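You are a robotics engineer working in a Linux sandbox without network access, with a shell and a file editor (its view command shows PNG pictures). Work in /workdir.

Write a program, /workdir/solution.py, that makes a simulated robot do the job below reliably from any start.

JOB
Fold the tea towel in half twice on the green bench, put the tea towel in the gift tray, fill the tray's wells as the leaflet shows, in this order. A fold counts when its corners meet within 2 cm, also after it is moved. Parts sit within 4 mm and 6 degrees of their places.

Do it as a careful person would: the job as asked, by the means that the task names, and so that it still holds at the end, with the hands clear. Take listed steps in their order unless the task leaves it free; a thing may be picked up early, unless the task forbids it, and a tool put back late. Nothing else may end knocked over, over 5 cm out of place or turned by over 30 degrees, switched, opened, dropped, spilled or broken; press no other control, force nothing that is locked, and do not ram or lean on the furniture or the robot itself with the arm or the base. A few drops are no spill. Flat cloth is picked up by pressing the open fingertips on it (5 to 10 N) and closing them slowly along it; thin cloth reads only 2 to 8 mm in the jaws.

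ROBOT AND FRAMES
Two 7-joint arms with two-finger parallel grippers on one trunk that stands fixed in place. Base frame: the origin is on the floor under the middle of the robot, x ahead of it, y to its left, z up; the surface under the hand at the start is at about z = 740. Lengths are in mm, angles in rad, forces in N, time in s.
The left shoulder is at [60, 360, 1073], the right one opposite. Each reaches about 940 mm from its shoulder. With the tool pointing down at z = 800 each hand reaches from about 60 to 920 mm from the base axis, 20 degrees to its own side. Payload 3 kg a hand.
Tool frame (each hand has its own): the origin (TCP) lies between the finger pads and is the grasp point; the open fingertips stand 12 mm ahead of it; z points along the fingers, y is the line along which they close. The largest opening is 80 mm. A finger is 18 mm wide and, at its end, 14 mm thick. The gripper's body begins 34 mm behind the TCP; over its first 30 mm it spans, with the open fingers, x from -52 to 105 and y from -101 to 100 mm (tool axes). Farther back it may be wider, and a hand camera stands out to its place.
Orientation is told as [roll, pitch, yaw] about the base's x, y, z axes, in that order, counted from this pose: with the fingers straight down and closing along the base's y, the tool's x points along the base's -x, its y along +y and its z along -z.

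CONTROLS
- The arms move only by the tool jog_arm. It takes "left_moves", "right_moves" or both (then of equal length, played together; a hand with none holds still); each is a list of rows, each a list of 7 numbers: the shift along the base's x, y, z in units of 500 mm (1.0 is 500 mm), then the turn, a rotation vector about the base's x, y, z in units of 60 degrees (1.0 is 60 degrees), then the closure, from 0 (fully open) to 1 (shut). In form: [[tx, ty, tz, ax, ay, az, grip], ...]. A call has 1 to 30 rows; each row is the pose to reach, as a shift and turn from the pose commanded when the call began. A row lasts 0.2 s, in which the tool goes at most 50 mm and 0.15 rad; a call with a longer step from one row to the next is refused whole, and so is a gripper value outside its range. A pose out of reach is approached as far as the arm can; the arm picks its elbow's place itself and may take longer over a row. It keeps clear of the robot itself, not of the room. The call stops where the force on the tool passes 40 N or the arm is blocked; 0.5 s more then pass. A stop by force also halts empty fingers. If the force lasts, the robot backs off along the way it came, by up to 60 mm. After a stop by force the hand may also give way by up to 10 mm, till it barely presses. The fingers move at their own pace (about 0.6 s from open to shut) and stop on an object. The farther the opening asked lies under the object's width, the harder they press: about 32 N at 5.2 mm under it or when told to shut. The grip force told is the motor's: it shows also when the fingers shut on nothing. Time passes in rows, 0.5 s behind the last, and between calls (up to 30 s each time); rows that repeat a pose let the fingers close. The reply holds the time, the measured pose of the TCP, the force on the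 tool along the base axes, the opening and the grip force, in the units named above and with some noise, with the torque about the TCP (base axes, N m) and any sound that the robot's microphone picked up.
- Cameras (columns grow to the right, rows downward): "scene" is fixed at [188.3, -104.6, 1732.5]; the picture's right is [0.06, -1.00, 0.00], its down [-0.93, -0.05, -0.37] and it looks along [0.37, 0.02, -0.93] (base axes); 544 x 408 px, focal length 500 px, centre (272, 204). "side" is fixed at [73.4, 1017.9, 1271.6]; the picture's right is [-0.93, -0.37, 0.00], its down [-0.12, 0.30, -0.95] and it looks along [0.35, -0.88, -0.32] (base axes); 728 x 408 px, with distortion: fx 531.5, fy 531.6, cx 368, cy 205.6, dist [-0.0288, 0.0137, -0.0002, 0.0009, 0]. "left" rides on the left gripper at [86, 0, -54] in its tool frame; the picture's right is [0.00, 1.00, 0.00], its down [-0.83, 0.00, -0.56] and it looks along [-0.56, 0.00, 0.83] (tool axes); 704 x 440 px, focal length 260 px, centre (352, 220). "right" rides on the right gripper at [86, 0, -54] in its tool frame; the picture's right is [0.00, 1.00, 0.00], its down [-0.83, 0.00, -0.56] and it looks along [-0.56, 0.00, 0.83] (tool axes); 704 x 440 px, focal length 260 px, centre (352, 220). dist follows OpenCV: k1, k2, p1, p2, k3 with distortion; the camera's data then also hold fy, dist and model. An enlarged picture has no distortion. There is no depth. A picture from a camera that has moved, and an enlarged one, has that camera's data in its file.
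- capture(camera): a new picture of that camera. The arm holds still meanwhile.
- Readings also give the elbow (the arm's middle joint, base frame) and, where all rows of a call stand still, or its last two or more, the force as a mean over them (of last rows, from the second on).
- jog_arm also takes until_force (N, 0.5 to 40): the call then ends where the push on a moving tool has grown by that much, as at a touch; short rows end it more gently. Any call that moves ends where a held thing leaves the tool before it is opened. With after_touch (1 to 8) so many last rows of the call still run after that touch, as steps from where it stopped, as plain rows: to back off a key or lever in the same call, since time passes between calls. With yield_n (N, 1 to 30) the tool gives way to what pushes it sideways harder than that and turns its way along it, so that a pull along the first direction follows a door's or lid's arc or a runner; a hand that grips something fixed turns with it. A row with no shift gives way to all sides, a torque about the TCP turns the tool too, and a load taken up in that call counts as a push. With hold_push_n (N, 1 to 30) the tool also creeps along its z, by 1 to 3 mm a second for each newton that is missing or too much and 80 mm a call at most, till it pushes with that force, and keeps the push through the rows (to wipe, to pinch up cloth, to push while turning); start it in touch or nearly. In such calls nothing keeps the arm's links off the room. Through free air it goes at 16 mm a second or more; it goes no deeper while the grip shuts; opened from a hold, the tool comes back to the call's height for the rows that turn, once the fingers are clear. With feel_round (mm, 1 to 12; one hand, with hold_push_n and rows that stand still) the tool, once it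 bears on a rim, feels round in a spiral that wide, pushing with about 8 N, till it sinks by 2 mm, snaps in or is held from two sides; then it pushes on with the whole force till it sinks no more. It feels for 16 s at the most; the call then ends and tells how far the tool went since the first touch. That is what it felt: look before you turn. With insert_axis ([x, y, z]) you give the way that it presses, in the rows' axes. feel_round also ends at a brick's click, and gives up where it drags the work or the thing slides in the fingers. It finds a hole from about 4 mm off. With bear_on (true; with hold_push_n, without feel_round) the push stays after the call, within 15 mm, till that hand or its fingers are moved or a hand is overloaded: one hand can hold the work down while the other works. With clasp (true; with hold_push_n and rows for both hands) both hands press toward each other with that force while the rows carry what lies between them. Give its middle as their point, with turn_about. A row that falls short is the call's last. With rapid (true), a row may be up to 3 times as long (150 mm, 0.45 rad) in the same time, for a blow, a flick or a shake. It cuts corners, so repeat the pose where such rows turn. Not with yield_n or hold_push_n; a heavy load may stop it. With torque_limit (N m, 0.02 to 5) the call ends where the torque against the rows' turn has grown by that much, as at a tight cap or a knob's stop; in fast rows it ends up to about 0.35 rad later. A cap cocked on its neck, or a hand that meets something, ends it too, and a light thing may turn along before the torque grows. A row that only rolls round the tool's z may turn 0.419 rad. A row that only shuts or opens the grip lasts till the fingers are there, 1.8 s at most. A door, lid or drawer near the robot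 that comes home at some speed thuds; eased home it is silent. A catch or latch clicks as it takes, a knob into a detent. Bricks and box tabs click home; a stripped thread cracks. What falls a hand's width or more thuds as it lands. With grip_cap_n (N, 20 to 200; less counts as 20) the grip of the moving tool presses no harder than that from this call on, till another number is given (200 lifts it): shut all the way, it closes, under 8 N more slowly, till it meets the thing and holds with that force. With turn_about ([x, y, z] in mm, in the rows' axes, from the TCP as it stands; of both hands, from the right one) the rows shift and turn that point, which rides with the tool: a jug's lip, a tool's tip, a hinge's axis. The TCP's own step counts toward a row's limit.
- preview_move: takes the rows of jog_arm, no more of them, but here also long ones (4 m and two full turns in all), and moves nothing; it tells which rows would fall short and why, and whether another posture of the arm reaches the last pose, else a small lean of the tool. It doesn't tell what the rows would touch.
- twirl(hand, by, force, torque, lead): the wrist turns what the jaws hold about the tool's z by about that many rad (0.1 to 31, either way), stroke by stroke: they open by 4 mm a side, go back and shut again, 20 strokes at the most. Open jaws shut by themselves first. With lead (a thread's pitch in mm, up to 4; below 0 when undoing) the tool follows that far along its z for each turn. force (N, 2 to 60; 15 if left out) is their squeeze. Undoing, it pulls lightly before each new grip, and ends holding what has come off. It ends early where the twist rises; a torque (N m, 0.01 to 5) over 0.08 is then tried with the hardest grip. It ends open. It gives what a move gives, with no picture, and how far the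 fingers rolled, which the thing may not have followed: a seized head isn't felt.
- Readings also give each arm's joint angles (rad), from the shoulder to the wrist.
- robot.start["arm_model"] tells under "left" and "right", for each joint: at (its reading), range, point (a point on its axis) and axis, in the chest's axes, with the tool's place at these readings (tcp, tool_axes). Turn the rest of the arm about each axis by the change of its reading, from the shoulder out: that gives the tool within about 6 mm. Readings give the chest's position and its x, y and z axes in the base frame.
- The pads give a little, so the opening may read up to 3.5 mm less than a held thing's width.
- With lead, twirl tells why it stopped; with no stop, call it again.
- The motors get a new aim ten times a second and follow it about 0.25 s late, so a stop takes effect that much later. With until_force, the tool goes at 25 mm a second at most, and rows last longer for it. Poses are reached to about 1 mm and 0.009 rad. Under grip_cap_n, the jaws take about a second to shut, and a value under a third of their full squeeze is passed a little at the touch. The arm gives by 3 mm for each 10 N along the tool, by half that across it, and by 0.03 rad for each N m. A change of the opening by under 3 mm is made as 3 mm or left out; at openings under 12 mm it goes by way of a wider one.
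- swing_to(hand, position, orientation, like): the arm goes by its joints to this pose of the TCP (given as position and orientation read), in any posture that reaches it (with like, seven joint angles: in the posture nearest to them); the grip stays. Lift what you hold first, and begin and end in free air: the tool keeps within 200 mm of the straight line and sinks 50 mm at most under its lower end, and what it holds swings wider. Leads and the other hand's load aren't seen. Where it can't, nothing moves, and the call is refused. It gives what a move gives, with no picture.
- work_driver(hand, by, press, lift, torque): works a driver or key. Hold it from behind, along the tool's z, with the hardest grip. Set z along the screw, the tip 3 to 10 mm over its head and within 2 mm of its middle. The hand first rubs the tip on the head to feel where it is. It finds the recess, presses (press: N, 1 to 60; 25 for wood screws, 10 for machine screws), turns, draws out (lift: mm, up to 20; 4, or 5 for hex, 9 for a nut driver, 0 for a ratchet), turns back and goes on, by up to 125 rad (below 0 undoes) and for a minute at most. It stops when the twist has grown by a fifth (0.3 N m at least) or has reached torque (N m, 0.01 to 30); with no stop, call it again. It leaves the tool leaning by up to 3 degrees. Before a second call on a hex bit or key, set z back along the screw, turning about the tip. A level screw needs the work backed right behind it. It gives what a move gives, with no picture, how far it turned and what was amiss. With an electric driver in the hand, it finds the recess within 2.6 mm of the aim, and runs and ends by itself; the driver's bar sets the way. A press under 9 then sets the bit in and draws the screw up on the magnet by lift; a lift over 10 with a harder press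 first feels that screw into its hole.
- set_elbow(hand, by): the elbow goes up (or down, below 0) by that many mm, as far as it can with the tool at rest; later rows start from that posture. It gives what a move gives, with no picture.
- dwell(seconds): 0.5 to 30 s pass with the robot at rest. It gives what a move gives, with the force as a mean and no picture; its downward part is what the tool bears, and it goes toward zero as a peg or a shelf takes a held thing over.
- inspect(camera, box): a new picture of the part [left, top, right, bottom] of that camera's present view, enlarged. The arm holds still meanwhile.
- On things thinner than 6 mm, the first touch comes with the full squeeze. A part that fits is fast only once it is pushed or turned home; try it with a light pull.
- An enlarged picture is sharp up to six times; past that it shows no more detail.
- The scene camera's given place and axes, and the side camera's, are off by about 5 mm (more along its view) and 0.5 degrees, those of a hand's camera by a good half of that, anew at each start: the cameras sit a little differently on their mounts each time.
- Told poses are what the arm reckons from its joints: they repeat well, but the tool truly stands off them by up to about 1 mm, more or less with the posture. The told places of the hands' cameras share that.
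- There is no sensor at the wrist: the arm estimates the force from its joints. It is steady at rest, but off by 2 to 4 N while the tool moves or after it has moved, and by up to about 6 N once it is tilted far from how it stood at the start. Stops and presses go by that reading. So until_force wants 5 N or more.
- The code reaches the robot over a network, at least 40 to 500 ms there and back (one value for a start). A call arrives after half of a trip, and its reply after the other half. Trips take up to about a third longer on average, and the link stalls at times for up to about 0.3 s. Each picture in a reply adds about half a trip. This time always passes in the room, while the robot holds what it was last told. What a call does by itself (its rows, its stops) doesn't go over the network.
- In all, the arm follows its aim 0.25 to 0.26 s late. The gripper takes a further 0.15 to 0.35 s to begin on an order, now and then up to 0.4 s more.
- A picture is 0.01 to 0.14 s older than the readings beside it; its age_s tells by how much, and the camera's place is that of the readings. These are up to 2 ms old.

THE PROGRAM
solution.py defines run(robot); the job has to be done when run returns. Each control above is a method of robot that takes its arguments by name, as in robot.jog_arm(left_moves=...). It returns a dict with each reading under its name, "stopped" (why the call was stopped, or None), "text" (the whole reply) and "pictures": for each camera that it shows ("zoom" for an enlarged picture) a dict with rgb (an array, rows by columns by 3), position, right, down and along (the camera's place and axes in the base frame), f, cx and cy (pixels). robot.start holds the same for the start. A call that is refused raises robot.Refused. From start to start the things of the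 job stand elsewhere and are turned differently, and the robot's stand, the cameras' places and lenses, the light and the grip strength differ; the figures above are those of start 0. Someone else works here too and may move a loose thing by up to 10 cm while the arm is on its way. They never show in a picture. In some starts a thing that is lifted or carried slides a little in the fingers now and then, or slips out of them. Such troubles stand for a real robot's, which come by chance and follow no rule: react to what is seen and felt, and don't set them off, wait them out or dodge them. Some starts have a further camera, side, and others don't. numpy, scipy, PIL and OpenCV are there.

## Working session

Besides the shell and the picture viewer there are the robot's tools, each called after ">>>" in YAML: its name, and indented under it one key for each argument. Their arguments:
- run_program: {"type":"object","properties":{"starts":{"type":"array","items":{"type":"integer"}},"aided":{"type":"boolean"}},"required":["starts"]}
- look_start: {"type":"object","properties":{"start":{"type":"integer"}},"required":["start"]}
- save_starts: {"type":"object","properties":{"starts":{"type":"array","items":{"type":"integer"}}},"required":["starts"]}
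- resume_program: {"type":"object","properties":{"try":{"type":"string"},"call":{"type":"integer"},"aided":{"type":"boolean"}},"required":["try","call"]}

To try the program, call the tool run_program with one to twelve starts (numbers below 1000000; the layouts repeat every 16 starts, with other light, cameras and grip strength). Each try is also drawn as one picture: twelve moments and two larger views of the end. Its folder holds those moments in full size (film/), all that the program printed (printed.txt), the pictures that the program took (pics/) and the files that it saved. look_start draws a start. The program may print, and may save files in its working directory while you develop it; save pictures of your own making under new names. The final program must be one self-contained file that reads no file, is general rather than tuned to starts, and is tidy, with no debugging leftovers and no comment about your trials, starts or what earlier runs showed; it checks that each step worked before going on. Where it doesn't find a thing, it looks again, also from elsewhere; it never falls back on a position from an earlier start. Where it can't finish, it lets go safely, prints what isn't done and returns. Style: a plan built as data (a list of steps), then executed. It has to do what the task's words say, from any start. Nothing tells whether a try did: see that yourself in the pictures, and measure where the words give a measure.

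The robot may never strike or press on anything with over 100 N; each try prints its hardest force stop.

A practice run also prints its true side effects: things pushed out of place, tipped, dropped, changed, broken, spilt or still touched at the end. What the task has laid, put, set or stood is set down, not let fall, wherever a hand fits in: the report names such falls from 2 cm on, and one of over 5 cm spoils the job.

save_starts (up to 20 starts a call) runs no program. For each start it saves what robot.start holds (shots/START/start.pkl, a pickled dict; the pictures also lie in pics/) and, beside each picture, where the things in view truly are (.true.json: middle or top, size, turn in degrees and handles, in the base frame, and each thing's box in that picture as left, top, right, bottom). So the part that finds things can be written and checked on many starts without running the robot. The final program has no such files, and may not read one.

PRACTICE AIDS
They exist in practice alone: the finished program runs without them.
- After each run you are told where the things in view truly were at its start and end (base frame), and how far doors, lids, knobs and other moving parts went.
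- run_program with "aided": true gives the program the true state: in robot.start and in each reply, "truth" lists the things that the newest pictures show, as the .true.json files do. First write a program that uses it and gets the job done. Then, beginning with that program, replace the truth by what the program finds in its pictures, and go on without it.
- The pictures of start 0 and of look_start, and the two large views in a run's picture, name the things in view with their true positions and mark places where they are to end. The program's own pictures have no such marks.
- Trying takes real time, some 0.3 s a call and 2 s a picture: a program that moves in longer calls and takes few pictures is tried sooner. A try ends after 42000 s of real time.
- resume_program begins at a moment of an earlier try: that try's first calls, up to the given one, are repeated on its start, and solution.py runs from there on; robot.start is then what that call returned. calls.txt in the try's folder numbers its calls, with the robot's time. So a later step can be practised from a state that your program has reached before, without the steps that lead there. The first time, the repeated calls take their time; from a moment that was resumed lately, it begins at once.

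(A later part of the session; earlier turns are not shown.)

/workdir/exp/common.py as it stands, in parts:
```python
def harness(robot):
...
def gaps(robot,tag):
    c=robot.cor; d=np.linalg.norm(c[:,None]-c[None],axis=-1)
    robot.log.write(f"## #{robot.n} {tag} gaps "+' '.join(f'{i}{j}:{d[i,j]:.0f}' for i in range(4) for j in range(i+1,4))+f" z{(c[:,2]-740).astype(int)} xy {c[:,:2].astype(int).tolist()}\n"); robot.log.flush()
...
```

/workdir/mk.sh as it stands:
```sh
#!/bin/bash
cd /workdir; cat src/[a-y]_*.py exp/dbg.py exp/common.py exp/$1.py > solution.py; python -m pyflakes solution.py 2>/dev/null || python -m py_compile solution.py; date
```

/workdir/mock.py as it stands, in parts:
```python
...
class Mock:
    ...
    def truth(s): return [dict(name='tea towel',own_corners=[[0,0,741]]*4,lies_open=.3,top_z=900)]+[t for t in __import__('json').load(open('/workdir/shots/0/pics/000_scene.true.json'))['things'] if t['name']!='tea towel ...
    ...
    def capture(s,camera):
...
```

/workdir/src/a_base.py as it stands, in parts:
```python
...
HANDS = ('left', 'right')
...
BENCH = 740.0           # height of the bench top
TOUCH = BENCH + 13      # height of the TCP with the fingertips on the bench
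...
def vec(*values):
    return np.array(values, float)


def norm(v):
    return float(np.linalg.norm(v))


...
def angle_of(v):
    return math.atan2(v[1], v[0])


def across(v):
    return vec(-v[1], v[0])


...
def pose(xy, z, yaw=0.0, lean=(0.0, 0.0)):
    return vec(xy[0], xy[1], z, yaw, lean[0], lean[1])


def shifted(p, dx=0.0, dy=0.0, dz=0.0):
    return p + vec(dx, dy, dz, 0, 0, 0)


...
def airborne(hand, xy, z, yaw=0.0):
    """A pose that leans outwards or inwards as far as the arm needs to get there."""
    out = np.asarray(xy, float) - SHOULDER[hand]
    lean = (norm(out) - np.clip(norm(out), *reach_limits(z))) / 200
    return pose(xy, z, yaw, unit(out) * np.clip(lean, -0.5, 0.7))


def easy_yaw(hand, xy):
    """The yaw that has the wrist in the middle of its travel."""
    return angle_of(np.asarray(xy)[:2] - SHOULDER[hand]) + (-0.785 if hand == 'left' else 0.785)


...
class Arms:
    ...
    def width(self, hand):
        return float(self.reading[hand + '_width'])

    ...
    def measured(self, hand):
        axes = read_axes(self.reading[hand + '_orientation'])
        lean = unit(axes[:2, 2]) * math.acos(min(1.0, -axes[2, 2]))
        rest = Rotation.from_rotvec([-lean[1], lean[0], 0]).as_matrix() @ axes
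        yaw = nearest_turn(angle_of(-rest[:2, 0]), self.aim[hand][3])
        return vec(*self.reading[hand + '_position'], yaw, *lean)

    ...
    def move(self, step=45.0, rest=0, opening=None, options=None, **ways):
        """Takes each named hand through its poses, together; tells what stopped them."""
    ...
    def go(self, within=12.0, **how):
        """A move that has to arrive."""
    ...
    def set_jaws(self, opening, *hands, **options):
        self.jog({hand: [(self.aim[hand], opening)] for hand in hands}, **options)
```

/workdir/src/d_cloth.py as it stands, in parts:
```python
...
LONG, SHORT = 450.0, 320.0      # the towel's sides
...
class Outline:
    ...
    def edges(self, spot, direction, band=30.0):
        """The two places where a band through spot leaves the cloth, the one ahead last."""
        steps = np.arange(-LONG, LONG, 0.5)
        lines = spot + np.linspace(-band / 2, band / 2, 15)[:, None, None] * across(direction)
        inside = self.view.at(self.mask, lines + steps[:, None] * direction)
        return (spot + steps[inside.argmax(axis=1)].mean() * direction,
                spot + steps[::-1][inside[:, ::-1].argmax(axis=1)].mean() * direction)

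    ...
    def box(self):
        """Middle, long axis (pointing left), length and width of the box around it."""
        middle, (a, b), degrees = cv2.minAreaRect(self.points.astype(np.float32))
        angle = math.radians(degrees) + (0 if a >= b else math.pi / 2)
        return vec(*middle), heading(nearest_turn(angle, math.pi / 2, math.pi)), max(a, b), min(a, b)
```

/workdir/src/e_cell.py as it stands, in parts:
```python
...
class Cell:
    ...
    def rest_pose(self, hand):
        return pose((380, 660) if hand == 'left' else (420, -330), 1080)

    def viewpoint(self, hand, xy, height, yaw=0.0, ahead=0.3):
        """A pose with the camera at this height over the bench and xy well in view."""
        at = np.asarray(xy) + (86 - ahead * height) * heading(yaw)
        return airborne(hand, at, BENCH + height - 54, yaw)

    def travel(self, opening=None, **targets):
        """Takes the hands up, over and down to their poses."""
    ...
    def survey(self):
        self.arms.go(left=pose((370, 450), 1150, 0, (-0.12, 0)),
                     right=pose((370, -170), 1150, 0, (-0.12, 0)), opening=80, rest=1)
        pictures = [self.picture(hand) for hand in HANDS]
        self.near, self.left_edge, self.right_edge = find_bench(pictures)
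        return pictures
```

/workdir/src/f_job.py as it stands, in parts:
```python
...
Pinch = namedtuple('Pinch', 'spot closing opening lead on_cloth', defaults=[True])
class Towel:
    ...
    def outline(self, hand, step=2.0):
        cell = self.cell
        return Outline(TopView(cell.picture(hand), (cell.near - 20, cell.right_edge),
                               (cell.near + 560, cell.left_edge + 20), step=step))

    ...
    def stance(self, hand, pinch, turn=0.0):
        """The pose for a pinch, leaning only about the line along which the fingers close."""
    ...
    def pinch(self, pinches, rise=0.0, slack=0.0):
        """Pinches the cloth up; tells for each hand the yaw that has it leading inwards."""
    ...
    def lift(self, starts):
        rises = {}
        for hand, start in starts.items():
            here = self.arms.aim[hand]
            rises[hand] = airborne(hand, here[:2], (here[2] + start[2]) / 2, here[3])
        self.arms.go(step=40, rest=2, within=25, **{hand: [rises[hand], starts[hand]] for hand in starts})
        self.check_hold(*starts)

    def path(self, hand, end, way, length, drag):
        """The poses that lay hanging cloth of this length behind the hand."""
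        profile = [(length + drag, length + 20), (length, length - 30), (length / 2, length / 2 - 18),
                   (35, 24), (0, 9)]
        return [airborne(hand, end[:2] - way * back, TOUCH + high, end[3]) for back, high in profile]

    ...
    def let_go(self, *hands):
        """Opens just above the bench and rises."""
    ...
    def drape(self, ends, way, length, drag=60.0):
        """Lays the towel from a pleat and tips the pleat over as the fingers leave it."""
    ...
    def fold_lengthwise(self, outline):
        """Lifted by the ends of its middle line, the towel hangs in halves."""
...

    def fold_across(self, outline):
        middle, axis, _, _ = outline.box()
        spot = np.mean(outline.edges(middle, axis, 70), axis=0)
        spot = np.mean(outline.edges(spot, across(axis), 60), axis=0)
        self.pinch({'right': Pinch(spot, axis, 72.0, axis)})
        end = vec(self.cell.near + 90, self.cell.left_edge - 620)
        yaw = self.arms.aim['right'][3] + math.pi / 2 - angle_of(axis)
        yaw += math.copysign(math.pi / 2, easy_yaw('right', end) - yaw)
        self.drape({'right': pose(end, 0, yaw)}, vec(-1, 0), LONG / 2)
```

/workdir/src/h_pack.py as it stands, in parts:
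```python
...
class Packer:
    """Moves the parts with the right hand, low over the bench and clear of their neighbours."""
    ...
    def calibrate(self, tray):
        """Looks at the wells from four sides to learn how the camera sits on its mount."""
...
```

```bash
cd /workdir && for f in dbg common t4 p1 f2 f3; do echo "### $f"; cat exp/$f.py; done; echo; cat dev.py | head -80; cat lg.sh; cat mock.py | head -60; ls runs | tail -30; ls data; nproc
```

```text
### dbg

import traceback
class Spy:
    """development only: logs every call"""
    def __init__(s,robot):
        s.r=robot; s.start=robot.start; s.n=0; s.log=open('log.txt','w'); s.cor=None; s.T={}; s.note(robot.start,'start')
    def note(s,l,name):
        f=lambda v:'['+' '.join(f'{x:.0f}' for x in v)+']'
        st=[x.name for x in traceback.extract_stack()[4:-2] if x.name not in('jog','move','go','call','run','picture','<lambda>')]
        t=f"{s.n} {name} {'>'.join(st[-3:])}"
        if 'time' in l: t+=f" t={l['time']:.0f} {l['stopped'] or ''}"+''.join(f" | {h[0]} {f(l[h+'_position'])} F{f(l[h+'_ft_force'])} w{l[h+'_width']}" for h in ('left','right'))
        if 'out of reach' in l.get('text',''): t+=' REACH '+' '.join(x for x in l['text'].split('\n') if 'out of reach' in x)[:200]
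        tt={}
        for th in l.get('truth',[]) or []:
            tt.setdefault(th['name'],[]).append(th)
            if th['name']=='tea towel':
                c=np.array(th['own_corners'])
                if s.cor is None or np.abs(c-s.cor).max()>1: t+='\n      '+' '.join(f(x) for x in c)+f" open {th['lies_open']} top {th['top_z']}"
                s.cor=c; s.open=th['lies_open']
        s.T.update(tt)
        s.log.write(t+'\n'); s.log.flush()
    def __getattr__(s,name):
        def call(**k):
            s.n+=1; l=getattr(s.r,name)(**k); s.note(l,name); return l
        return call
    def say(s,tag):
        c=s.cor
        t=f"#{s.n} {tag} open {s.open} z{c[:,2].astype(int)-740} sides {[round(norm(c[i]-c[(i+1)%4])) for i in range(4)]} diag {round(norm(c[0]-c[2]))} {round(norm(c[1]-c[3]))}"
        print(t); s.log.write(t+'\n'); s.log.flush()
### common
def harness(robot):
    robot=Spy(robot); cell=Cell(robot); cell.survey(); t=Towel(cell); A=cell.arms
    def note(tag,taut=0):
        c=robot.cor; d={h:np.linalg.norm(c-A.measured(h)[:3],axis=1) for h in HANDS}
        robot.log.write(f"## #{robot.n} {tag} {taut or 0:.0f} "+' '.join(f"{h[0]} c{d[h].argmin()} {np.sort(d[h])[:2].astype(int)} w{A.width(h)}" for h in HANDS)+f" open {robot.open}\n")
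    def flat():
        c=robot.cor; i=np.argsort(c[:,0]); n=c[i[:2]][np.argsort(c[i[:2],1])]; f=c[i[2:]][np.argsort(c[i[2:],1])]; d=lambda a,b:norm((a-b)[:2])
        return f"open {robot.open} near {450-d(*n):.0f} far {450-d(*f):.0f} R {320-d(n[0],f[0]):.0f} L {320-d(n[1],f[1]):.0f} skew {d(n[0],f[1])-d(n[1],f[0]):.0f} z{(np.r_[n[:,2],f[:,2]]-741).astype(int)}"
    def look(xy=None,say=True):
        o=t.overview(xy); m,ax,L,W=o.box()
        if say: robot.log.write(f"##    look #{robot.n} box {L:.0f} {W:.0f} area {o.area/1440:.0f} {flat()}\n")
        return o
    return robot,cell,t,A,note,look,flat
def gaps(robot,tag):
    c=robot.cor; d=np.linalg.norm(c[:,None]-c[None],axis=-1)
    robot.log.write(f"## #{robot.n} {tag} gaps "+' '.join(f'{i}{j}:{d[i,j]:.0f}' for i in range(4) for j in range(i+1,4))+f" z{(c[:,2]-740).astype(int)} xy {c[:,:2].astype(int).tolist()}\n"); robot.log.flush()
def prepare(robot,cell,t):
    K=Packer(cell); R=K.survey(); K.calibrate(R.tray)
    for _ in range(5):
        way=[p for p in R.parts if p.xy[0]<cell.near+440 and p.xy[1]>t.right_y-140]
        if not way: break
        K.set_aside(R,max(way,key=lambda p:(p.kind.height,p.xy[1]))); R=K.survey()
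    return K,R
def tryPinch(robot,t,hand,spot,closing,w,push,rows,tag,undo=True):
    A=t.arms; st=t.stance(hand,Pinch(spot,closing,w,closing)); A.opening[hand]=w; t.cell.travel(**{hand:st})
    t.press({hand:[(vec(0,0),w*(1-(i+1)/rows)) for i in range(rows)]},push=push)
    w1=A.width(hand); z=A.measured(hand)[2]
    gaps(robot,f'{tag} w{w} push{push} rows{rows} -> {w1} z{z:.1f} top {robot.T["tea towel"][0]["top_z"]}')
    if undo:
        t.press({hand:[(vec(0,0),w*(i+1)/4) for i in range(4)]},push=push,settle=2); A.move(**{hand:shifted(A.aim[hand],dz=50)})
### t4
def run(robot):
    robot,cell,t,A,note,look,flat=harness(robot)
    def best(o):
        tips=[o.tip(heading(a)) for a in np.arange(0,2*math.pi,math.pi/6)]
        return max(tips,key=lambda t:norm(t[0]-o.middle)-70*o.fill(t[0]))
    o=look((cell.near+200,cell.left_edge-420),False); tip=best(o); k0=int(robot.start['left_position'][0]*10); passes=0
    for i in range(4):
        try:
            taut=t.draw_diagonal(tip,6 if i==0 else 0); note('draw',taut); t.let_go('left'); o=look(say=False)
            tip=t.upper_corner(o)
            if taut<470: t.let_go(*HANDS); continue
            taut=t.turn_open(o,tip); note(f'open',taut); t.let_go(*HANDS)
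            if taut is None: continue
            way=1
            while passes<3:
                o=look()
                tips={h:o.tip(unit(vec(-way,0)+0.8*OUTWARDS[h])) for h in HANDS}
                a,b=tips['left'][0],tips['right'][0]
                if not(o.area>0.72*144000 and 405<norm(a-b)<475): break
                way=-way; passes+=1; v=k0%2
                yaws=t.take_hem(tips,gather=v==1)
                note(f'hem v{v} way {way}',t.stretch_and_lay(yaws,way,[62,30][v],[345,420][v])); t.smooth_out([45,25][v])
            else:
                look(); return
            tip=min(tips.values(),key=lambda t:abs(o.fill(t[0])-1.57))
        except Trouble as e:
            note('TROUBLE '+str(e))
            held=[h for h in HANDS if A.opening[h]<5 and A.width(h)>0.6 and A.aim[h][2]>800]
            if held:
                other='left' if held[0]=='right' else 'right'
                t.let_go(other); cell.travel(**{other:cell.rest_pose(other)})
                t.lay({held[0]:pose(t.middle+OUTWARDS[held[0]]*150,0,A.aim[held[0]][3])},OUTWARDS[held[0]],400,0)
            t.let_go(*HANDS); o=look(); tip=best(o)
### p1
def run(robot):
    robot=Spy(robot); cell=Cell(robot); A=cell.arms; cell.survey(); t=Towel(cell); K=Packer(cell)
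    say=lambda s:(robot.log.write(f'## #{robot.n} {s}\n'),robot.log.flush())
    def errs(R):
        say('survey '+' '.join(f"{p.kind.name[-3:]}{min((p.xy-x['centre'][:2] for x in robot.T[p.kind.name]),key=norm).round()}" for p in R.parts)+f" tray {(R.tray.compartment-[x for x in robot.T['gift tray'] if 'top' in x][0]['top'][:2]).round()}")
    R=K.survey(); errs(R); K.calibrate(R.tray); say(f"mount {cell.mount['right'].round(4).tolist()}")
    pp=K.pinpoint
    def pin(near,z,*a,**k):
        m=pp(near,z,*a,**k); tt=[x for x in robot.T['gift tray'] if 'top' in x][0]['top']
        c=[vec(*x['centre'][:2]) for n in(FLASK,TIN,CUP) for x in robot.T[n.name]] if z!=WELL_RIM else [vec(tt[0]+102-68*i,tt[1]-139) for i in range(4)]
        say(f"  pin z{z:.0f} err {min((m-q for q in c),key=norm).round(1)}"); return m
    K.pinpoint=pin
    ch=K.choose_holds
    def choose(R,part,xy,foot):
        h=ch(R,part,xy,foot); say(f"  holds {part.kind.name} "+('None' if h is None else f"{h[0].round(2).tolist()} {h[1].round(2).tolist()}")); return h
    K.choose_holds=choose
    lo=K.lower
    def lower(p):
        s=lo(p); say(f"  lower short {s:.1f} w{A.width('right')}"); return s
    K.lower=lower
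    for _ in range(9):
        try:
            R=K.survey(); errs(R)
            way=[p for p in R.parts if p.xy[0]<cell.near+440 and p.xy[1]>t.right_y-140]
            if way: K.set_aside(R,max(way,key=lambda p:(p.kind.height,p.xy[1]))); continue
            todo=[w for w in range(4) if not any(R.tray.holds(p,w) for p in R.parts)]
            if not todo: say('DONE'); break
            w=todo[0]; part=[p for p in R.parts if p.kind is LEAFLET[w] and not any(R.tray.holds(p,i) for i in range(4))][0]
            h=K.choose_holds(R,part,R.tray.wells[w],TRAY_FLOOR)
            if h: K.seat(R,part,w,h)
            else: K.set_aside(R,part)
        except Trouble as e:
            say('TROUBLE '+str(e)); A.set_jaws(80,'right'); A.move(right=shifted(A.aim['right'],dz=100))
    for n in (FLASK,TIN,CUP): say(str([(x['centre'],x['tilt']) for x in robot.T[n.name]]))
### f2
def run(robot):
    robot,cell,t,A,note,look,flat=harness(robot)
    t.let_go(*HANDS)
    K,R=prepare(robot,cell,t)
    o=look()
    t.fold_lengthwise(o); o=look(); gaps(robot,'fold1'); A.move(right=shifted(A.aim['right'],dz=5)); gaps(robot,'RESUME')
    cell.travel(right=cell.rest_pose('right'))
    m,ax,L,W=o.box(); n=-across(ax)
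    for s,d,c,w,push,rows in ((0,0,ax,80,7,8),(120,0,ax,80,12,8),(-120,-45,ax,72,7,2),(0,0,ax,72,7,2),(120,0,ax,80,4,8),(-120,0,n,80,7,8)):
        tryPinch(robot,t,'left',m+s*ax+d*n,c,w,push,rows,f'at {s} {d}')
    o=look(); gaps(robot,'end')
### f3
def run(robot):
    robot,cell,t,A,note,look,flat=harness(robot)
    A.move(left=cell.rest_pose('left')); robot.capture(camera='right')
    for k,(off,w,inset,push,rows) in enumerate(((0,40,20,7,2),(0,40,20,7,2),(60,30,20,7,2),(-60,40,40,7,2),(30,56,25,7,3),(-30,40,20,7,8),(90,40,30,12,2),(0,56,30,7,3))):
        c=robot.cor[:,:2].copy(); mR=(c[0]+c[1])/2; mL=(c[2]+c[3])/2; e=unit(mL-mR); n=-across(e)
        sp={'right':mR+inset*e+off*n,'left':mL-inset*e+off*n}
        st={'right':pose(sp['right'],TOUCH+4,angle_of(e)),'left':pose(sp['left'],TOUCH+4,angle_of(-e))}
        A.opening.update(left=w,right=w)
        A.go(step=40,**{h:[at_height(st[h],max(A.aim[h][2],790)),at_height(st[h],790),st[h]] for h in HANDS},rest=1)
        t.press({h:[(vec(0,0),w*(1-(i+1)/rows)) for i in range(rows)] for h in HANDS},push=push,settle=3)
        d=(robot.cor[:,:2]-c)@n; wl,wr=A.width('left'),A.width('right')
        q={h:A.measured(h)[:2] for h in HANDS}; cc=robot.cor[:,:2]
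        robot.log.write(f"## #{robot.n} off{off} w{w} in{inset} push{push} rows{rows}: R {d[0]:.0f} {d[1]:.0f} w{wr} asym {((cc[0]+cc[1])/2-q['right'])@n+off:.1f} | L {d[3]:.0f} {d[2]:.0f} w{wl} asym {((cc[2]+cc[3])/2-q['left'])@n+off:.1f} top {robot.T['tea towel'][0]['top_z']}\n")
        for h in HANDS: robot.capture(camera=h)
        t.press({h:[(vec(0,0),(w+6)*(i+1)/2) for i in range(2)] for h in HANDS},push=push,settle=1)
        A.move(**{h:shifted(A.aim[h],dz=35) for h in HANDS})
        robot.log.write(f"##     after {flat()}\n")

import glob,re,os,sys,json
from common import load_pic, sheet, truth
import numpy as np, cv2
for f in sorted(glob.glob('/workdir/src/[a-y]_*.py')): exec(compile(open(f).read(),f,'exec'))
def pics(run,name=''):
    return [f for f in sorted(glob.glob(f'/workdir/runs/{run}/pics/*.png')) if name in os.path.basename(f)]
def P(f,opening=80): return Picture(load_pic(f),opening)
def rgb_top(p,v,z=742):
    at=(p.pixels(np.dstack([v.xy,np.full(v.xy.shape[:2],z)]))-0.5).clip(-9999,9999).astype(np.float32)
    return cv2.remap(np.ascontiguousarray(p.rgb),at,None,cv2.INTER_LINEAR)
def outline(im,m,c=(255,0,0)):
    im=np.ascontiguousarray(im); cs,_=cv2.findContours(m.astype(np.uint8),cv2.RETR_LIST,cv2.CHAIN_APPROX_NONE); cv2.drawContours(im,cs,-1,c,1); return im
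def mark(im,v,xy,c=(255,255,0),r=3):
    i=(np.asarray(xy)[:2]-v.low)/v.step; cv2.circle(im,(int(round(i[1])),int(round(i[0]))),int(r),c,1)
def up(im,text=''):
    im=np.ascontiguousarray(im[::-1,::-1]); cv2.putText(im,text,(3,14),0,0.45,(255,255,0)); return im
def tr(s,name): return [t for t in truth(s%16) if t['name']==name]
def pic_at(r,c):
    L=[l.split() for l in open(f'/workdir/runs/{r}/log.txt') if l[0].isdigit()]
    caps=[int(l[0]) for l in L if l[1] in('capture','inspect')]
    return [f for f in pics(r) if not os.path.basename(f).startswith('000')][caps.index(int(c))]
def bench_of(r):
    t=tr(int(r.split('start')[1]),'green bench')[0]['top']; return t[0]-365,t[1]
def dpics(s,run='028'):
    return [f for f in sorted(glob.glob(f'/workdir/data/{run}_start{s}/pics/*.png')) if not os.path.basename(f).startswith('000')]
DS=[1,2,3,5,7,8,10,11,12,14]
#!/bin/bash
# lg.sh run from to [width]
sed -n "/^$2 /,/^$3 /p" /workdir/runs/$1/log.txt | sed -e 's/jog_arm //' -e 's/(the readings.*measured one//' -e 's/the force on the tool passed its limit/LIM/' -e 's/the force on the tool changed.*tool got/FORCE/' -e 's/; the commanded pose is now the measured one//' | cut -c1-${4:-190}
# offline smoke test: kinematic robot, flat painted towel that cycles through shapes
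import sys,pickle,os,runpy,numpy as np,cv2,math
from scipy.spatial.transform import Rotation as Rot
R0=np.diag([-1.,1.,-1.])
class Refused(Exception): pass
class Mock:
    Refused=Refused
    def __init__(s,shapes):
        s.start=pickle.load(open('/workdir/shots/0/start.pkl','rb')); s.t=0; s.shapes=shapes; s.k=0
        s.p={h:np.array(s.start[h+'_position'],float) for h in('left','right')}; s.R={h:R0.copy() for h in s.p}; s.w={h:80. for h in s.p}; s.hold={h:False for h in s.p}
        s.start['truth']=s.truth()
    def truth(s): return [dict(name='tea towel',own_corners=[[0,0,741]]*4,lies_open=.3,top_z=900)]+[t for t in __import__('json').load(open('/workdir/shots/0/pics/000_scene.true.json'))['things'] if t['name']!='tea towel']
    def reply(s,stopped=None):
        d=dict(time=s.t,stopped=stopped,text='',pictures={},truth=s.truth())
        for h in s.p: d.update({h+'_position':s.p[h].tolist(),h+'_orientation':Rot.from_matrix(s.R[h]@R0).as_euler('xyz').tolist(),h+'_width':s.w[h],h+'_ft_force':[0,0,0],h+'_torque':[0,0,0],h+'_finger_force':0})
        return d
    def dwell(s,seconds): return s.reply()
    def jog_arm(s,left_moves=None,right_moves=None,**k):
        if left_moves and right_moves: assert len(left_moves)==len(right_moves)
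        for h,m in(('left',left_moves),('right',right_moves)):
            if not m: continue
            assert 1<=len(m)<=30; m=np.array(m); lim=3 if k.get('rapid') else 1
            d=np.diff(np.vstack([np.zeros(3),m[:,:3]]),axis=0)*500; assert np.linalg.norm(d,axis=1).max()<=50.01*lim,d
            r=[Rot.identity()]+[Rot.from_rotvec(x*math.pi/3) for x in m[:,3:6]]
            assert max((b*a.inv()).magnitude() for a,b in zip(r,r[1:]))<=0.1501*lim
            s.p[h]=s.p[h]+m[-1,:3]*500; s.R[h]=r[-1].as_matrix()@s.R[h]; w=80*(1-m[-1,6])
            if 'hold_push_n' in k: s.p[h][2]=754
            if s.hold[h] and w>20 and h=='left': s.k+=1
            s.hold[h]=w<3; s.w[h]=max(w,3.0); n=len(m)
        s.t+=0.2*n+.5; return s.reply('touch' if 'until_force' in k else None)
    def capture(s,camera):
        if camera not in s.p: return dict(pictures={camera:s.start['pictures']['scene']},text='',stopped=None)
        R=s.R[camera]; pos=s.p[camera]+R@[86,0,-54]; ax=[R@v for v in([0,1,0],[-.8253,0,-.5646],[-.5646,0,.8253])]
        v,u=np.indices((440,704)); ray=((u-352)/260)[...,None]*ax[0]+((v-220)/260)[...,None]*ax[1]+ax[2]
        P=pos+ray*((742-pos[2])/np.minimum(ray[...,2:],-1e-3)); x,y=P[...,0],P[...,1]
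        im=np.full((440,704,3),120,np.uint8); im[(x>330)&(x<1060)&(abs(y+50)<640)]=(90,115,92)
        cx,cy,a,b,ang=s.shapes[min(s.k,len(s.shapes)-1)]; X=(x-cx)*math.cos(ang)+(y-cy)*math.sin(ang); Y=-(x-cx)*math.sin(ang)+(y-cy)*math.cos(ang)
        m=(abs(X)<a/2)&(abs(Y)<b/2); im[m]=(130,125,118); im[m&((X%40<10)|(Y%40<10))]=(70,80,120)
        return dict(pictures={camera:dict(rgb=im,position=pos,right=ax[0],down=ax[1],along=ax[2],f=260,cx=352,cy=220)},text='',stopped=None)
shapes=eval(sys.argv[1]) if len(sys.argv)>1 else [(500,200,180,300,.3),(500,300,200,400,.4),(500,300,120,350,.1),(510,330,250,450,0),(510,330,320,450,0)]
os.makedirs('/tmp/mk',exist_ok=True); os.chdir('/tmp/mk'); r=Mock(shapes)
runpy.run_path('/workdir/solution.py')['run'](r); print('mock ok',r.t)
025_start13
025_start16
025_start22
025_start4
025_start6
025_start9
026_start0
026_start12
026_start13
026_start16
026_start22
026_start4
026_start6
026_start9
027_start22
028_start1
028_start10
028_start11
028_start12
028_start14
028_start2
028_start3
028_start5
028_start7
028_start8
029_start12
029_start3
029_start7
030_start22
031_start22
028_start1
028_start10
028_start11
028_start12
028_start14
028_start2
028_start3
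028_start5
028_start7
028_start8
030_start22
031_start22
2
```

View /workdir/start0/pics/000_scene.png

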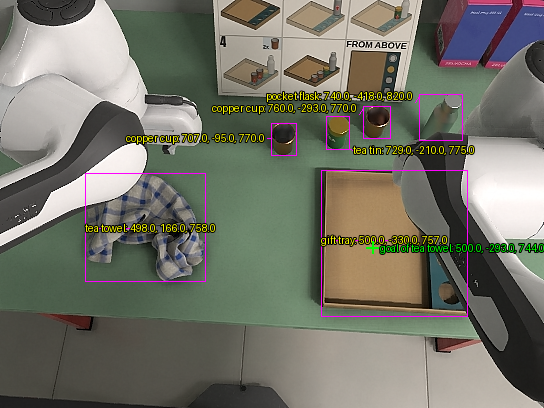

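```bash
cd /workdir && cat start0/pics/000_scene.true.json 2>/dev/null | head -5; python -c "
import json
for t in json.load(open('shots/0/pics/000_scene.true.json'))['things']: print({k:v for k,v in t.items() if k!='box'})
"; for r in 026_start{0,4,6,9,12,13,16,22}; do echo == $r; grep '^##' runs/$r/log.txt | cut -c1-150; done; ls runs/026_start22 runs/030_start22
```

```text
{'name': 'tea towel', 'centre': [498.0, 166.0, 758.0], 'corners': [[408.0, 75.0, 741.0], [550.0, 91.0, 752.0], [565.0, 313.0, 741.0], [429.0, 286.0, 742.0]], 'top_z': 803.0, 'own_corners': [[425.0, 119.0, 741.0], [477.0, 52.0, 741.0], [505.0, 241.0, 741.0], [437.0, 270.0, 742.0]], 'lies_open': 0.26}
{'name': 'green bench', 'top': [695.0, -50.0, 740.0], 'size': [1280.0, 730.0], 'yaw': 90.0}
{'name': 'gift tray', 'top': [500.0, -293.0, 744.0], 'size': [202.0, 270.0], 'yaw': 90.0}
{'name': 'copper cup', 'centre': [760.0, -293.0, 770.0], 'size': [51.0, 51.0, 60.0], 'yaw': -135.0, 'tilt': 0, 'foot_top_z': [740.0, 800.0]}
{'name': 'copper cup', 'centre': [707.0, -95.0, 770.0], 'size': [51.0, 51.0, 60.0], 'yaw': 84.0, 'tilt': 0, 'foot_top_z': [740.0, 800.0]}
{'name': 'tea tin', 'centre': [729.0, -210.0, 775.0], 'size': [43.0, 43.0, 70.0], 'yaw': -135.0, 'tilt': 0, 'foot_top_z': [740.0, 810.0]}
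{'name': 'pocket flask', 'centre': [740.0, -418.0, 820.0], 'size': [49.0, 49.0, 160.0], 'yaw': -178.0, 'tilt': 0, 'foot_top_z': [740.0, 900.0]}
{'name': 'gift tray', 'centre': [500.0, -330.0, 757.0], 'size': [285.0, 280.0, 35.0], 'yaw': -90.0, 'tilt': 0, 'foot_top_z': [740.0, 775.0]}
== 026_start0
## #20 draw 453 l c0 [ 33 114] w6.2 r c2 [ 34 267] w2.7 open 0.46
## #44 draw 498 l c3 [ 25 268] w3.1 r c1 [ 21 241] w2.9 open 0.51
## #57 open 380 l c2 [ 31 255] w2.7 r c1 [ 22 234] w2.9 open 0.76
##    look #62 box 438 304 area 82 open 0.78 near 40 far 34 R 81 L 47 skew -12 z[0 0 0 0]
## #70 hem v1 way -1 378 l c3 [ 28 287] w2.1 r c0 [ 35 227] w2.2 open 0.82
##    look #74 box 460 322 area 95 open 0.89 near 7 far 22 R 54 L -0 skew 56 z[0 0 0 5]
## #83 hem v1 way 1 394 l c2 [ 34 283] w2.7 r c1 [ 32 258] w2.9 open 0.89
##    look #87 box 463 329 area 100 open 0.96 near 4 far 11 R 18 L -2 skew 26 z[0 0 0 8]
## #95 hem v1 way -1 399 l c3 [ 31 284] w2.7 r c0 [ 34 280] w2.5 open 0.91
##    look #99 box 458 326 area 100 open 0.96 near 1 far 2 R 17 L -1 skew 15 z[0 0 0 8]
== 026_start4
## #22 draw 466 l c0 [ 50 171] w4.2 r c2 [ 44 270] w2.6 open 0.43
## #46 draw 510 l c3 [ 27 268] w2.9 r c1 [ 28 250] w3.1 open 0.52
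## #58 open 381 l c2 [ 37 255] w2.6 r c1 [ 32 198] w4.7 open 0.74
##    look #63 box 459 292 area 79 open 0.76 near 1 far 10 R 125 L 53 skew -17 z[0 0 8 0]
## #69 TROUBLE the towel is not between the fingers 0 l c3 [ 38 244] w20.3 r c0 [ 17 204] w21.3 open 0.75
##    look #74 box 452 295 area 82 open 0.79 near 52 far 3 R 122 L 48 skew -48 z[14  1  6  0]
## #92 draw 510 l c2 [ 22 266] w2.6 r c0 [ 37 246] w2.9 open 0.53
## #111 open 410 l c2 [ 27 262] w2.6 r c1 [ 31 246] w2.9 open 0.8
##    look #116 box 466 297 area 88 open 0.83 near -7 far 20 R 51 L 70 skew 27 z[0 0 5 0]
## #125 hem v1 way -1 404 l c3 [ 32 286] w2.1 r c0 [ 22 273] w2.6 open 0.9
##    look #129 box 460 327 area 101 open 0.98 near -1 far 19 R 23 L -3 skew 41 z[6 0 0 0]
## #135 TROUBLE the towel is not between the fingers 0 l c2 [ 36 282] w2.6 r c1 [ 38 292] w0.0 open 0.9
##    look #141 box 460 326 area 98 open 0.94 near -3 far 28 R 23 L 6 skew 40 z[5 0 0 9]
## #158 draw 510 l c2 [ 26 273] w3.1 r c0 [ 39 244] w3.1 open 0.53
## #170 open 407 l c3 [ 31 198] w1.6 r c0 [ 40 237] w3.1 open 0.38
##    look #175 box 569 206 area 41 open 0.39 near 173 far 12 R 38 L 103 skew -374 z[ 3 15 18  0]
== 026_start6
## #22 draw 419 l c0 [26 84] w6.9 r c2 [ 63 223] w2.5 open 0.39
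## #46 draw 380 l c1 [21 25] w4.9 r c2 [ 37 254] w2.7 open 0.34
## #70 draw 478 l c3 [ 23 256] w3.6 r c1 [ 21 277] w3.4 open 0.52
## #82 TROUBLE the towel has slipped out of the left hand 0 l c1 [403 465] w0.0 r c1 [ 29 297] w3.4 open 0.15
== 026_start9
## #22 draw 390 l c0 [44 86] w4.6 r c2 [ 22 280] w2.1 open 0.41
## #47 draw 510 l c3 [ 30 268] w3.6 r c1 [ 32 265] w3.0 open 0.52
## #60 open 371 l c2 [ 31 257] w2.5 r c1 [ 40 188] w2.9 open 0.73
##    look #65 box 453 283 area 79 open 0.76 near 14 far 12 R 126 L 59 skew -21 z[0 0 0 0]
## #73 hem v1 way -1 407 l c3 [ 33 288] w2.5 r c0 [ 27 215] w2.9 open 0.82
##    look #77 box 454 330 area 92 open 0.88 near 55 far 21 R 73 L -3 skew -16 z[9 0 0 0]
## #82 TROUBLE the towel is not between the fingers 0 l c2 [ 38 281] w2.9 r c1 [ 30 236] w1.3 open 0.81
##    look #87 box 454 309 area 89 open 0.85 near 50 far 14 R 64 L 13 skew -22 z[10  0  0 10]
## #104 draw 510 l c2 [ 24 276] w2.5 r c0 [ 13 259] w2.2 open 0.56
## #122 open 418 l c2 [ 12 290] w1.8 r c1 [ 40 166] w2.5 open 0.75
##    look #127 box 443 316 area 86 open 0.76 near 22 far 15 R 169 L 18 skew -35 z[0 1 0 0]
## #135 hem v1 way -1 386 l c3 [ 35 286] w1.9 r c0 [ 58 217] w3.4 open 0.75
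##    look #139 box 454 316 area 83 open 0.79 near 18 far 2 R 141 L 5 skew -33 z[0 0 0 0]
== 026_start12
## #20 draw 438 l c2 [ 83 143] w4.2 r c0 [ 33 200] w2.5 open 0.49
## #32 TROUBLE the left hand stayed 128 mm short: None 0 l c1 [146 242] w80.1 r c0 [ 91 210] w79.5 open 0.56
== 026_start13
## #22 draw 510 l c3 [ 43 199] w2.0 r c1 [ 27 258] w2.7 open 0.52
## #35 open 379 l c2 [ 45 189] w3.6 r c1 [ 27 198] w2.7 open 0.72
##    look #40 box 434 299 area 78 open 0.78 near 73 far 22 R 110 L 99 skew 47 z[ 0  0  0 15]
## #56 draw 489 l c0 [ 37 219] w3.1 r c2 [ 31 201] w3.8 open 0.45
## #74 open 392 l c0 [ 27 206] w2.7 r c3 [ 12 198] w3.8 open 0.65
##    look #79 box 461 255 area 70 open 0.67 near 2 far 46 R 120 L 124 skew 53 z[0 0 8 0]
## #94 draw 470 l c1 [ 33 238] w3.4 r c3 [ 41 230] w4.0 open 0.46
## #99 open 0 l c0 [397 415] w79.9 r c3 [ 41 227] w3.8 open 0.48
## #118 draw 510 l c0 [ 39 268] w2.9 r c2 [ 36 238] w2.9 open 0.53
## #131 open 397 l c1 [ 22 192] w10.6 r c2 [ 29 256] w2.9 open 0.4
##    look #136 box 550 231 area 42 open 0.41 near 195 far 16 R 37 L 45 skew -319 z[ 0 15 19  1]
== 026_start16
## #20 draw 435 l c0 [ 65 101] w4.2 r c2 [ 39 258] w2.7 open 0.45
## #45 draw 487 l c3 [ 28 265] w2.7 r c1 [ 26 263] w2.7 open 0.51
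## #58 open 384 l c2 [ 40 221] w2.7 r c1 [ 27 260] w2.7 open 0.77
##    look #63 box 435 317 area 86 open 0.84 near 45 far 9 R 47 L 82 skew 70 z[ 0  3  0 11]
## #72 hem v0 way -1 321 l c3 [ 21 290] w2.3 r c0 [ 42 252] w2.3 open 0.84
##    look #77 box 449 323 area 93 open 0.91 near 53 far 18 R 42 L 40 skew 111 z[0 0 0 4]
## #85 hem v0 way 1 342 l c2 [ 32 258] w2.3 r c1 [ 40 262] w2.3 open 0.88
##    look #89 box 454 323 area 96 open 0.94 near 28 far 16 R 38 L 25 skew 77 z[0 0 0 4]
## #98 hem v0 way -1 306 l c3 [ 32 312] w2.7 r c0 [ 41 285] w3.0 open 0.89
##    look #103 box 457 323 area 98 open 0.96 near 34 far 21 R 17 L 39 skew 97 z[0 0 0 4]
== 026_start22
## #21 draw 510 l c3 [ 53 226] w1.7 r c1 [ 33 277] w2.0 open 0.57
## #34 open 396 l c2 [ 32 271] w3.1 r c1 [ 31 276] w2.0 open 0.89
##    look #39 box 450 328 area 93 open 0.92 near -1 far 22 R 3 L 17 skew -4 z[ 8  0  0 16]
## #45 TROUBLE the towel is not between the fingers 0 l c3 [ 42 270] w0.0 r c0 [ 29 285] w3.1 open 0.87
##    look #50 box 445 310 area 93 open 0.92 near 12 far 2 R 10 L 8 skew -13 z[14  0  0  7]
## #66 draw 510 l c2 [ 36 279] w2.8 r c0 [ 31 266] w3.1 open 0.53
## #84 open 400 l c2 [ 20 256] w2.5 r c1 [ 22 260] w3.1 open 0.79
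##    look #89 box 456 300 area 85 open 0.82 near 1 far 17 R 78 L 65 skew 31 z[10  0  0  0]
## #97 hem v1 way -1 395 l c3 [ 29 287] w1.7 r c0 [ 31 285] w2.2 open 0.93
##    look #101 box 455 318 area 98 open 0.97 near -1 far 2 R 2 L 1 skew 10 z[7 0 0 0]
## #107 TROUBLE the left hand stayed 404 mm short: stopped in row 3 (right hand): the held thing left the tool; the commanded pose is now the measured
##    look #118 box 458 183 area 36 open 0.35 near 381 far 103 R 261 L 66 skew 223 z[ 0  0  0 14]
## #134 draw 510 l c2 [ 30 264] w3.1 r c0 [ 26 243] w3.1 open 0.5
## #152 open 388 l c2 [ 27 206] w3.1 r c1 [ 33 225] w2.8 open 0.72
##    look #157 box 462 286 area 77 open 0.76 near 6 far 16 R 72 L 90 skew 35 z[ 0  0  0 10]
runs/026_start22:
calls.txt
film.png
log.txt
printed.txt
solution.py

runs/030_start22:
calls.txt
film
film.png
log.txt
pics
printed.txt
solution.py
```

```bash
cd /workdir && ./lg.sh 030_start22 22 37; grep '^##' runs/030_start22/log.txt | cut -c1-220; head -3 runs/030_start22/calls.txt; sed -n 30,36p runs/030_start22/calls.txt | cut -c1-200; cat lk2.py
```

```text
22 prepare>calibrate>travel t=292  | l [380 659 1080] F[-1 -0 -1] w79.8 | r [503 -414 947] F[-0 -1 0] w80.1
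23 capture prepare>calibrate
24 look>overview>travel t=298  | l [380 659 1079] F[-1 -1 0] w79.8 | r [429 188 1106] F[-2 -2 1] w80.1
25 capture look>overview>outline
##    look #25 box 461 323 area 101 open 0.97 near -1 far 2 R 2 L 1 skew 10 z[7 0 0 0]
26 fold_lengthwise>pinch>travel t=303  | l [524 487 757] F[-0 -0 0] w39.8 | r [532 75 758] F[-1 -2 1] w40.0
27 fold_lengthwise>pinch>press t=314  | l [525 487 754] F[-2 -0 8] w3.1 | r [532 76 754] F[-1 0 7] w2.8
      [388 51 746] [675 64 741] [655 520 741] [379 506 741] open 0.9 top 764.0
28 fold_lengthwise>drape>lift t=317  | l [681 491 933] F[-1 -2 -1] w2.8 | r [682 77 931] F[-1 -1 -2] w2.8
      [657 60 774] [684 66 773] [674 521 795] [673 513 775] open 0.12 top 934.0
29 fold_lengthwise>drape t=320  | l [462 490 771] F[-1 0 0] w2.8 | r [462 77 768] F[-2 0 0] w2.8
      [605 57 741] [611 66 748] [593 520 742] [607 512 743] open 0.51 top 771.0
30 fold_lengthwise>drape>set_jaws t=321  | l [462 490 770] F[-2 0 0] w39.8 | r [462 77 768] F[-2 -0 0] w39.8
      [605 57 741] [611 66 748] [595 518 744] [608 511 743] open 0.52 top 759.0
31 fold_lengthwise>drape t=323  | l [411 491 840] F[0 1 0] w39.8 | r [411 76 838] F[-0 -0 -1] w39.8
32 look>overview>travel t=327  | l [380 660 1080] F[-0 0 -0] w39.8 | r [428 187 1104] F[-1 -0 -1] w39.8
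33 capture look>overview>outline
##    look #33 box 468 167 area 53 open 0.52 near -11 far 6 R 309 L 305 skew 1 z[0 3 7 2]
## #33 fold1 gaps 01:13 02:461 03:453 12:452 13:444 23:15 z[1 8 4 3] xy [[605, 57], [611, 66], [595, 518], [608, 510]]
34  t=328  | l [380 660 1080] F[-0 0 -0] w39.8 | r [428 187 1110] F[-1 -2 2] w39.8
## #34 RESUME gaps 01:13 02:461 03:453 12:452 13:444 23:15 z[1 8 4 3] xy [[605, 57], [611, 66], [595, 518], [608, 510]]
35 travel t=332  | l [380 660 1080] F[0 -0 0] w39.8 | r [419 -331 1078] F[0 -2 -1] w39.8
36 tryPinch>travel t=336  | l [530 287 758] F[-0 -0 -0] w79.8 | r [420 -331 1078] F[-1 -0 -2] w39.8
37 tryPinch>press t=351  | l [531 288 754] F[-1 0 7] w3.4 | r [420 -331 1078] F[-1 -1 -2] w39.8
##    look #25 box 461 323 area 101 open 0.97 near -1 far 2 R 2 L 1 skew 10 z[7 0 0 0]
##    look #33 box 468 167 area 53 open 0.52 near -11 far 6 R 309 L 305 skew 1 z[0 3 7 2]
## #33 fold1 gaps 01:13 02:461 03:453 12:452 13:444 23:15 z[1 8 4 3] xy [[605, 57], [611, 66], [595, 518], [608, 510]]
## #34 RESUME gaps 01:13 02:461 03:453 12:452 13:444 23:15 z[1 8 4 3] xy [[605, 57], [611, 66], [595, 518], [608, 510]]
## #37 at 0 0 w80 push7 rows8 -> 3.4 z754.5 top 777.0 gaps 01:15 02:399 03:402 12:387 13:390 23:11 z[1 8 6 3] xy [[602, 84], [608, 96], [596, 483], [606, 486]]
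## #41 at 120 0 w80 push12 rows8 -> 3.1 z754.3 top 784.0 gaps 01:12 02:388 03:395 12:379 13:386 23:33 z[ 1  7 29  1] xy [[601, 97], [607, 106], [584, 484], [600, 492]]
## #45 at -120 -45 w72 push7 rows2 -> 3.6 z754.6 top 773.0 gaps 01:16 02:427 03:433 12:417 13:423 23:11 z[4 5 9 3] xy [[551, 84], [564, 93], [603, 508], [611, 513]]
## #49 at 0 0 w72 push7 rows2 -> 6.7 z754.4 top 774.0 gaps 01:18 02:376 03:381 12:361 13:366 23:10 z[3 9 9 3] xy [[595, 112], [603, 127], [603, 488], [610, 493]]
## #53 at 120 0 w80 push4 rows8 -> 4.2 z754.6 top 780.0 gaps 01:17 02:377 03:383 12:363 13:369 23:15 z[ 3  8 10  4] xy [[595, 102], [603, 116], [596, 479], [608, 485]]
## #57 at -120 0 w80 push7 rows8 -> 3.9 z755.2 top 782.0 gaps 01:18 02:415 03:420 12:397 13:402 23:13 z[1 3 9 4] xy [[562, 99], [568, 116], [601, 512], [612, 516]]
##    look #61 box 423 176 area 47 open 0.46 near 35 far 47 R 301 L 308 skew 21 z[0 8 7 3]
## #61 end gaps 01:21 02:415 03:420 12:399 13:403 23:13 z[1 8 9 4] xy [[591, 97], [602, 113], [601, 512], [612, 516]]
1 2.5 s jog_arm
2 2.7 s capture
3 2.9 s capture
30 65.5 s jog_arm
31 73.3 s jog_arm
32 77.3 s jog_arm
33 79.3 s jog_arm
34 83.9 s jog_arm
35 84.7 s jog_arm
36 86.3 s jog_arm
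# lk2.py cols step run:call,call ... : top view of the picture taken at these calls (capture call numbers)
from dev import *
cols=int(sys.argv[1]); step=float(sys.argv[2]); ims=[]
for a in sys.argv[3:]:
    r,cs=a.split(':'); L=[l.split() for l in open(f'runs/{r}/log.txt') if l[0].isdigit()]
    caps=[int(l[0]) for l in L if l[1] in('capture','inspect')]
    fs=[f for f in pics(r) if not os.path.basename(f).startswith('000')]
    X0=tr(int(r.split('start')[1]),'green bench')[0]['top']
    for c in cs.split(','):
        f=fs[caps.index(int(c))]; p=P(f); v=TopView(p,(X0[0]-385,X0[1]+10),(X0[0]+115,X0[1]+660),step=step)
        im=rgb_top(p,v); im=outline(np.clip(im*1.3,0,255).astype(np.uint8),v.towel())
        ims.append(up(im,r[4:]+' #'+c))
sheet(ims,cols,'v/a.png')
```

```bash
cd /workdir && python - <<'E'
from dev import *
for s in range(16):
    T=truth(s); b=[t for t in T if t['name']=='green bench'][0]['top']; X0,by=b[0]-365,b[1]
    reach=-360+math.sqrt(835**2-(X0+305)**2); ry=np.clip(reach-50,by-50,by+110)-by
    print(s,X0,by,'ry',round(ry),' '.join(f"{t['name'][-3:]}({t['centre'][0]-X0:.0f},{t['centre'][1]-by:.0f})" for t in T if t['name'] in('copper cup','tea tin','pocket flask')))
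E
```

```text
0 330.0 -50.0 ry 110 cup(430,-243) cup(377,-45) tin(399,-160) ask(410,-368)
1 330.0 50.0 ry 82 cup(386,-339) cup(361,-75) tin(392,-162) ask(283,11)
2 430.0 50.0 ry -50 cup(376,-136) cup(347,35) tin(361,-232) ask(477,-316)
3 430.0 0.0 ry -14 cup(496,-311) cup(264,-3) tin(397,-456) ask(411,-196)
4 230.0 50.0 ry 110 cup(425,-214) cup(408,-38) tin(258,-57) ask(436,-340)
5 380.0 0.0 ry 67 cup(288,50) cup(368,-81) tin(426,41) ask(422,-286)
6 330.0 -50.0 ry 110 cup(461,3) cup(265,-31) tin(399,-315) ask(413,-146)
7 280.0 100.0 ry 86 cup(376,-119) cup(219,-32) tin(400,-227) ask(367,-330)
8 380.0 0.0 ry 67 cup(281,-60) cup(378,-225) tin(425,-10) ask(398,-418)
9 430.0 -100.0 ry 86 cup(373,-102) cup(303,-13) tin(453,-405) ask(375,-339)
10 280.0 100.0 ry 86 cup(430,-124) cup(423,-232) tin(218,-45) ask(261,52)
11 430.0 -50.0 ry 36 cup(327,26) cup(466,-345) tin(367,-157) ask(368,-275)
12 280.0 0.0 ry 110 cup(436,-53) cup(428,-138) tin(450,-265) ask(339,-82)
13 330.0 -50.0 ry 110 cup(228,-2) cup(334,-57) tin(413,-313) ask(391,-159)
14 380.0 100.0 ry -33 cup(235,-27) cup(414,-61) tin(376,-154) ask(394,-417)
15 330.0 100.0 ry 32 cup(374,-174) cup(332,-66) tin(425,-394) ask(395,-318)
```

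```bash
cd /workdir && python - <<'E'
import re
s=open('src/f_job.py').read()
i=s.index("    def fold_across(self, outline):")
s=s[:i]+'''    def fold_across(self, outline):
        """Lifted by its middle, the strip hangs in halves; it is laid with its fold nearest."""
        middle, axis, _, _ = outline.box()
        spot = np.mean(outline.edges(middle, axis, 70), axis=0)
        spot = np.mean(outline.edges(spot, across(axis), 60), axis=0)
        self.cell.travel(right=self.cell.rest_pose('right'))
        self.pinch({'left': Pinch(spot, axis, 72.0, axis)})
        end = vec(max(self.cell.near + 100, 390), self.right_y + 90)
        yaw = self.arms.aim['left'][3] + math.pi / 2 - angle_of(axis)
        yaw += math.copysign(math.pi / 2, easy_yaw('left', end) - yaw)
        self.drape({'left': pose(end, 0, yaw)}, vec(-1, 0), LONG / 2)
'''
open('src/f_job.py','w').write(s)
E
cat > exp/g1.py <<'E'
def vgaps(robot,tag):
    c=robot.cor; d=np.linalg.norm(c[:,None]-c[None],axis=-1)
    robot.log.write(f"## #{robot.n} {tag} max {d.max():.0f} at {c.mean(0).round().tolist()} rel {(c-c.mean(0)).round().astype(int).tolist()} top {robot.T['tea towel'][0]['top_z']}\n"); robot.log.flush()
def spine(robot,t,o,still,d=30,w=44,lean=0.0):
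    A=t.arms; m,ax,L,W=o.box(); ax=ax*np.sign(ax[0])
    mid=np.mean(o.edges(m-ax*(L/2-50),across(ax),40),axis=0); sp=o.edges(mid,ax,50)[0]
    p=Pinch(sp+ax*(d-w/2),ax,w,ax); st=t.stance('right',p); st[2]+=4; st[4:]+=ax*lean
    A.opening['right']=w; t.cell.travel(right=st); vgaps(robot,f'spine still{still} d{d} w{w} box {L:.0f} {W:.0f} sp {sp.round()}')
    n=10
    t.press({'right':[(ax*still*(w-8)/2*min(1,(i+1)/n),max(0,w-(w-8)*(i+1)/n) if i<n else 0) for i in range(n+2)]},settle=4)
    vgaps(robot,f"  pinched w{A.width('right')} z{A.measured('right')[2]:.1f}")
    return A.aim['right'][3]-angle_of(ax)
def run(robot):
    robot,cell,t,A,note,look,flat=harness(robot)
    t.let_go(*HANDS)
    K=Packer(cell); R=K.survey(); K.calibrate(R.tray)
    robot.log.write(f"## mount {cell.mount['right'].round(5).tolist()} tray {R.tray.compartment} {R.tray.along}\n")
    o=look()
    pr=t.press
    def press(strokes,**k):
        r=pr(strokes,**k); gaps(robot,'pressed '+str([A.width(h) for h in strokes]))
        for h in strokes: robot.capture(camera=h)
        return r
    t.press=press
    t.fold_lengthwise(o); o=look(); gaps(robot,'fold1'); A.move(right=shifted(A.aim['right'],dz=5)); gaps(robot,'RESUME')
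    t.fold_across(o); t.press=pr
    q=vec(max(cell.near+100,390)+100,t.right_y+90)
    o=look(q,say=False); vgaps(robot,'fold2'); A.move(right=shifted(A.aim['right'],dz=5)); vgaps(robot,'RESUME')
    for still in (1,0):
        yaw=spine(robot,t,o,still)
        t.drape({'right':pose(q-vec(100,0),0,yaw)},vec(-1,0),LONG/2)
        o=look(q,say=False); vgaps(robot,'relaid')
    yaw=spine(robot,t,o,1)
    end=pose(R.tray.compartment-vec(88,0),0,yaw)
    up=t.path('right',pose(A.aim['right'][:2]+vec(150,0),0,yaw),vec(-1,0),225,0)[0]
    t.lift({'right':airborne('right',A.aim['right'][:2]+vec(150,0),TOUCH+270,yaw)}); vgaps(robot,'hang')
    way=[airborne('right',end[:2]+vec(b,0),TOUCH+h,yaw) for b,h in [(240,270),(240,222),(200,190),(110,100),(50,45)]]
    A.go(step=30,right=way[:1],rest=2); vgaps(robot,'over'); A.go(step=30,right=way[1:2]); vgaps(robot,'down')
    tipped=pose(end[:2],TOUCH+22,yaw,(0.3,0))
    A.go(step=25,right=way[2:]+[tipped]); vgaps(robot,'laid')
    A.set_jaws(28,'right'); A.go(step=20,right=[shifted(tipped,-10,0,25),pose(end[:2]-vec(20,0),BENCH+120,yaw)])
    cell.travel(right=cell.viewpoint('right',R.tray.compartment,300)); robot.capture(camera='right'); vgaps(robot,'in tray')
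E
./mk.sh g1
```

```text
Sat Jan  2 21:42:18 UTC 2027
```

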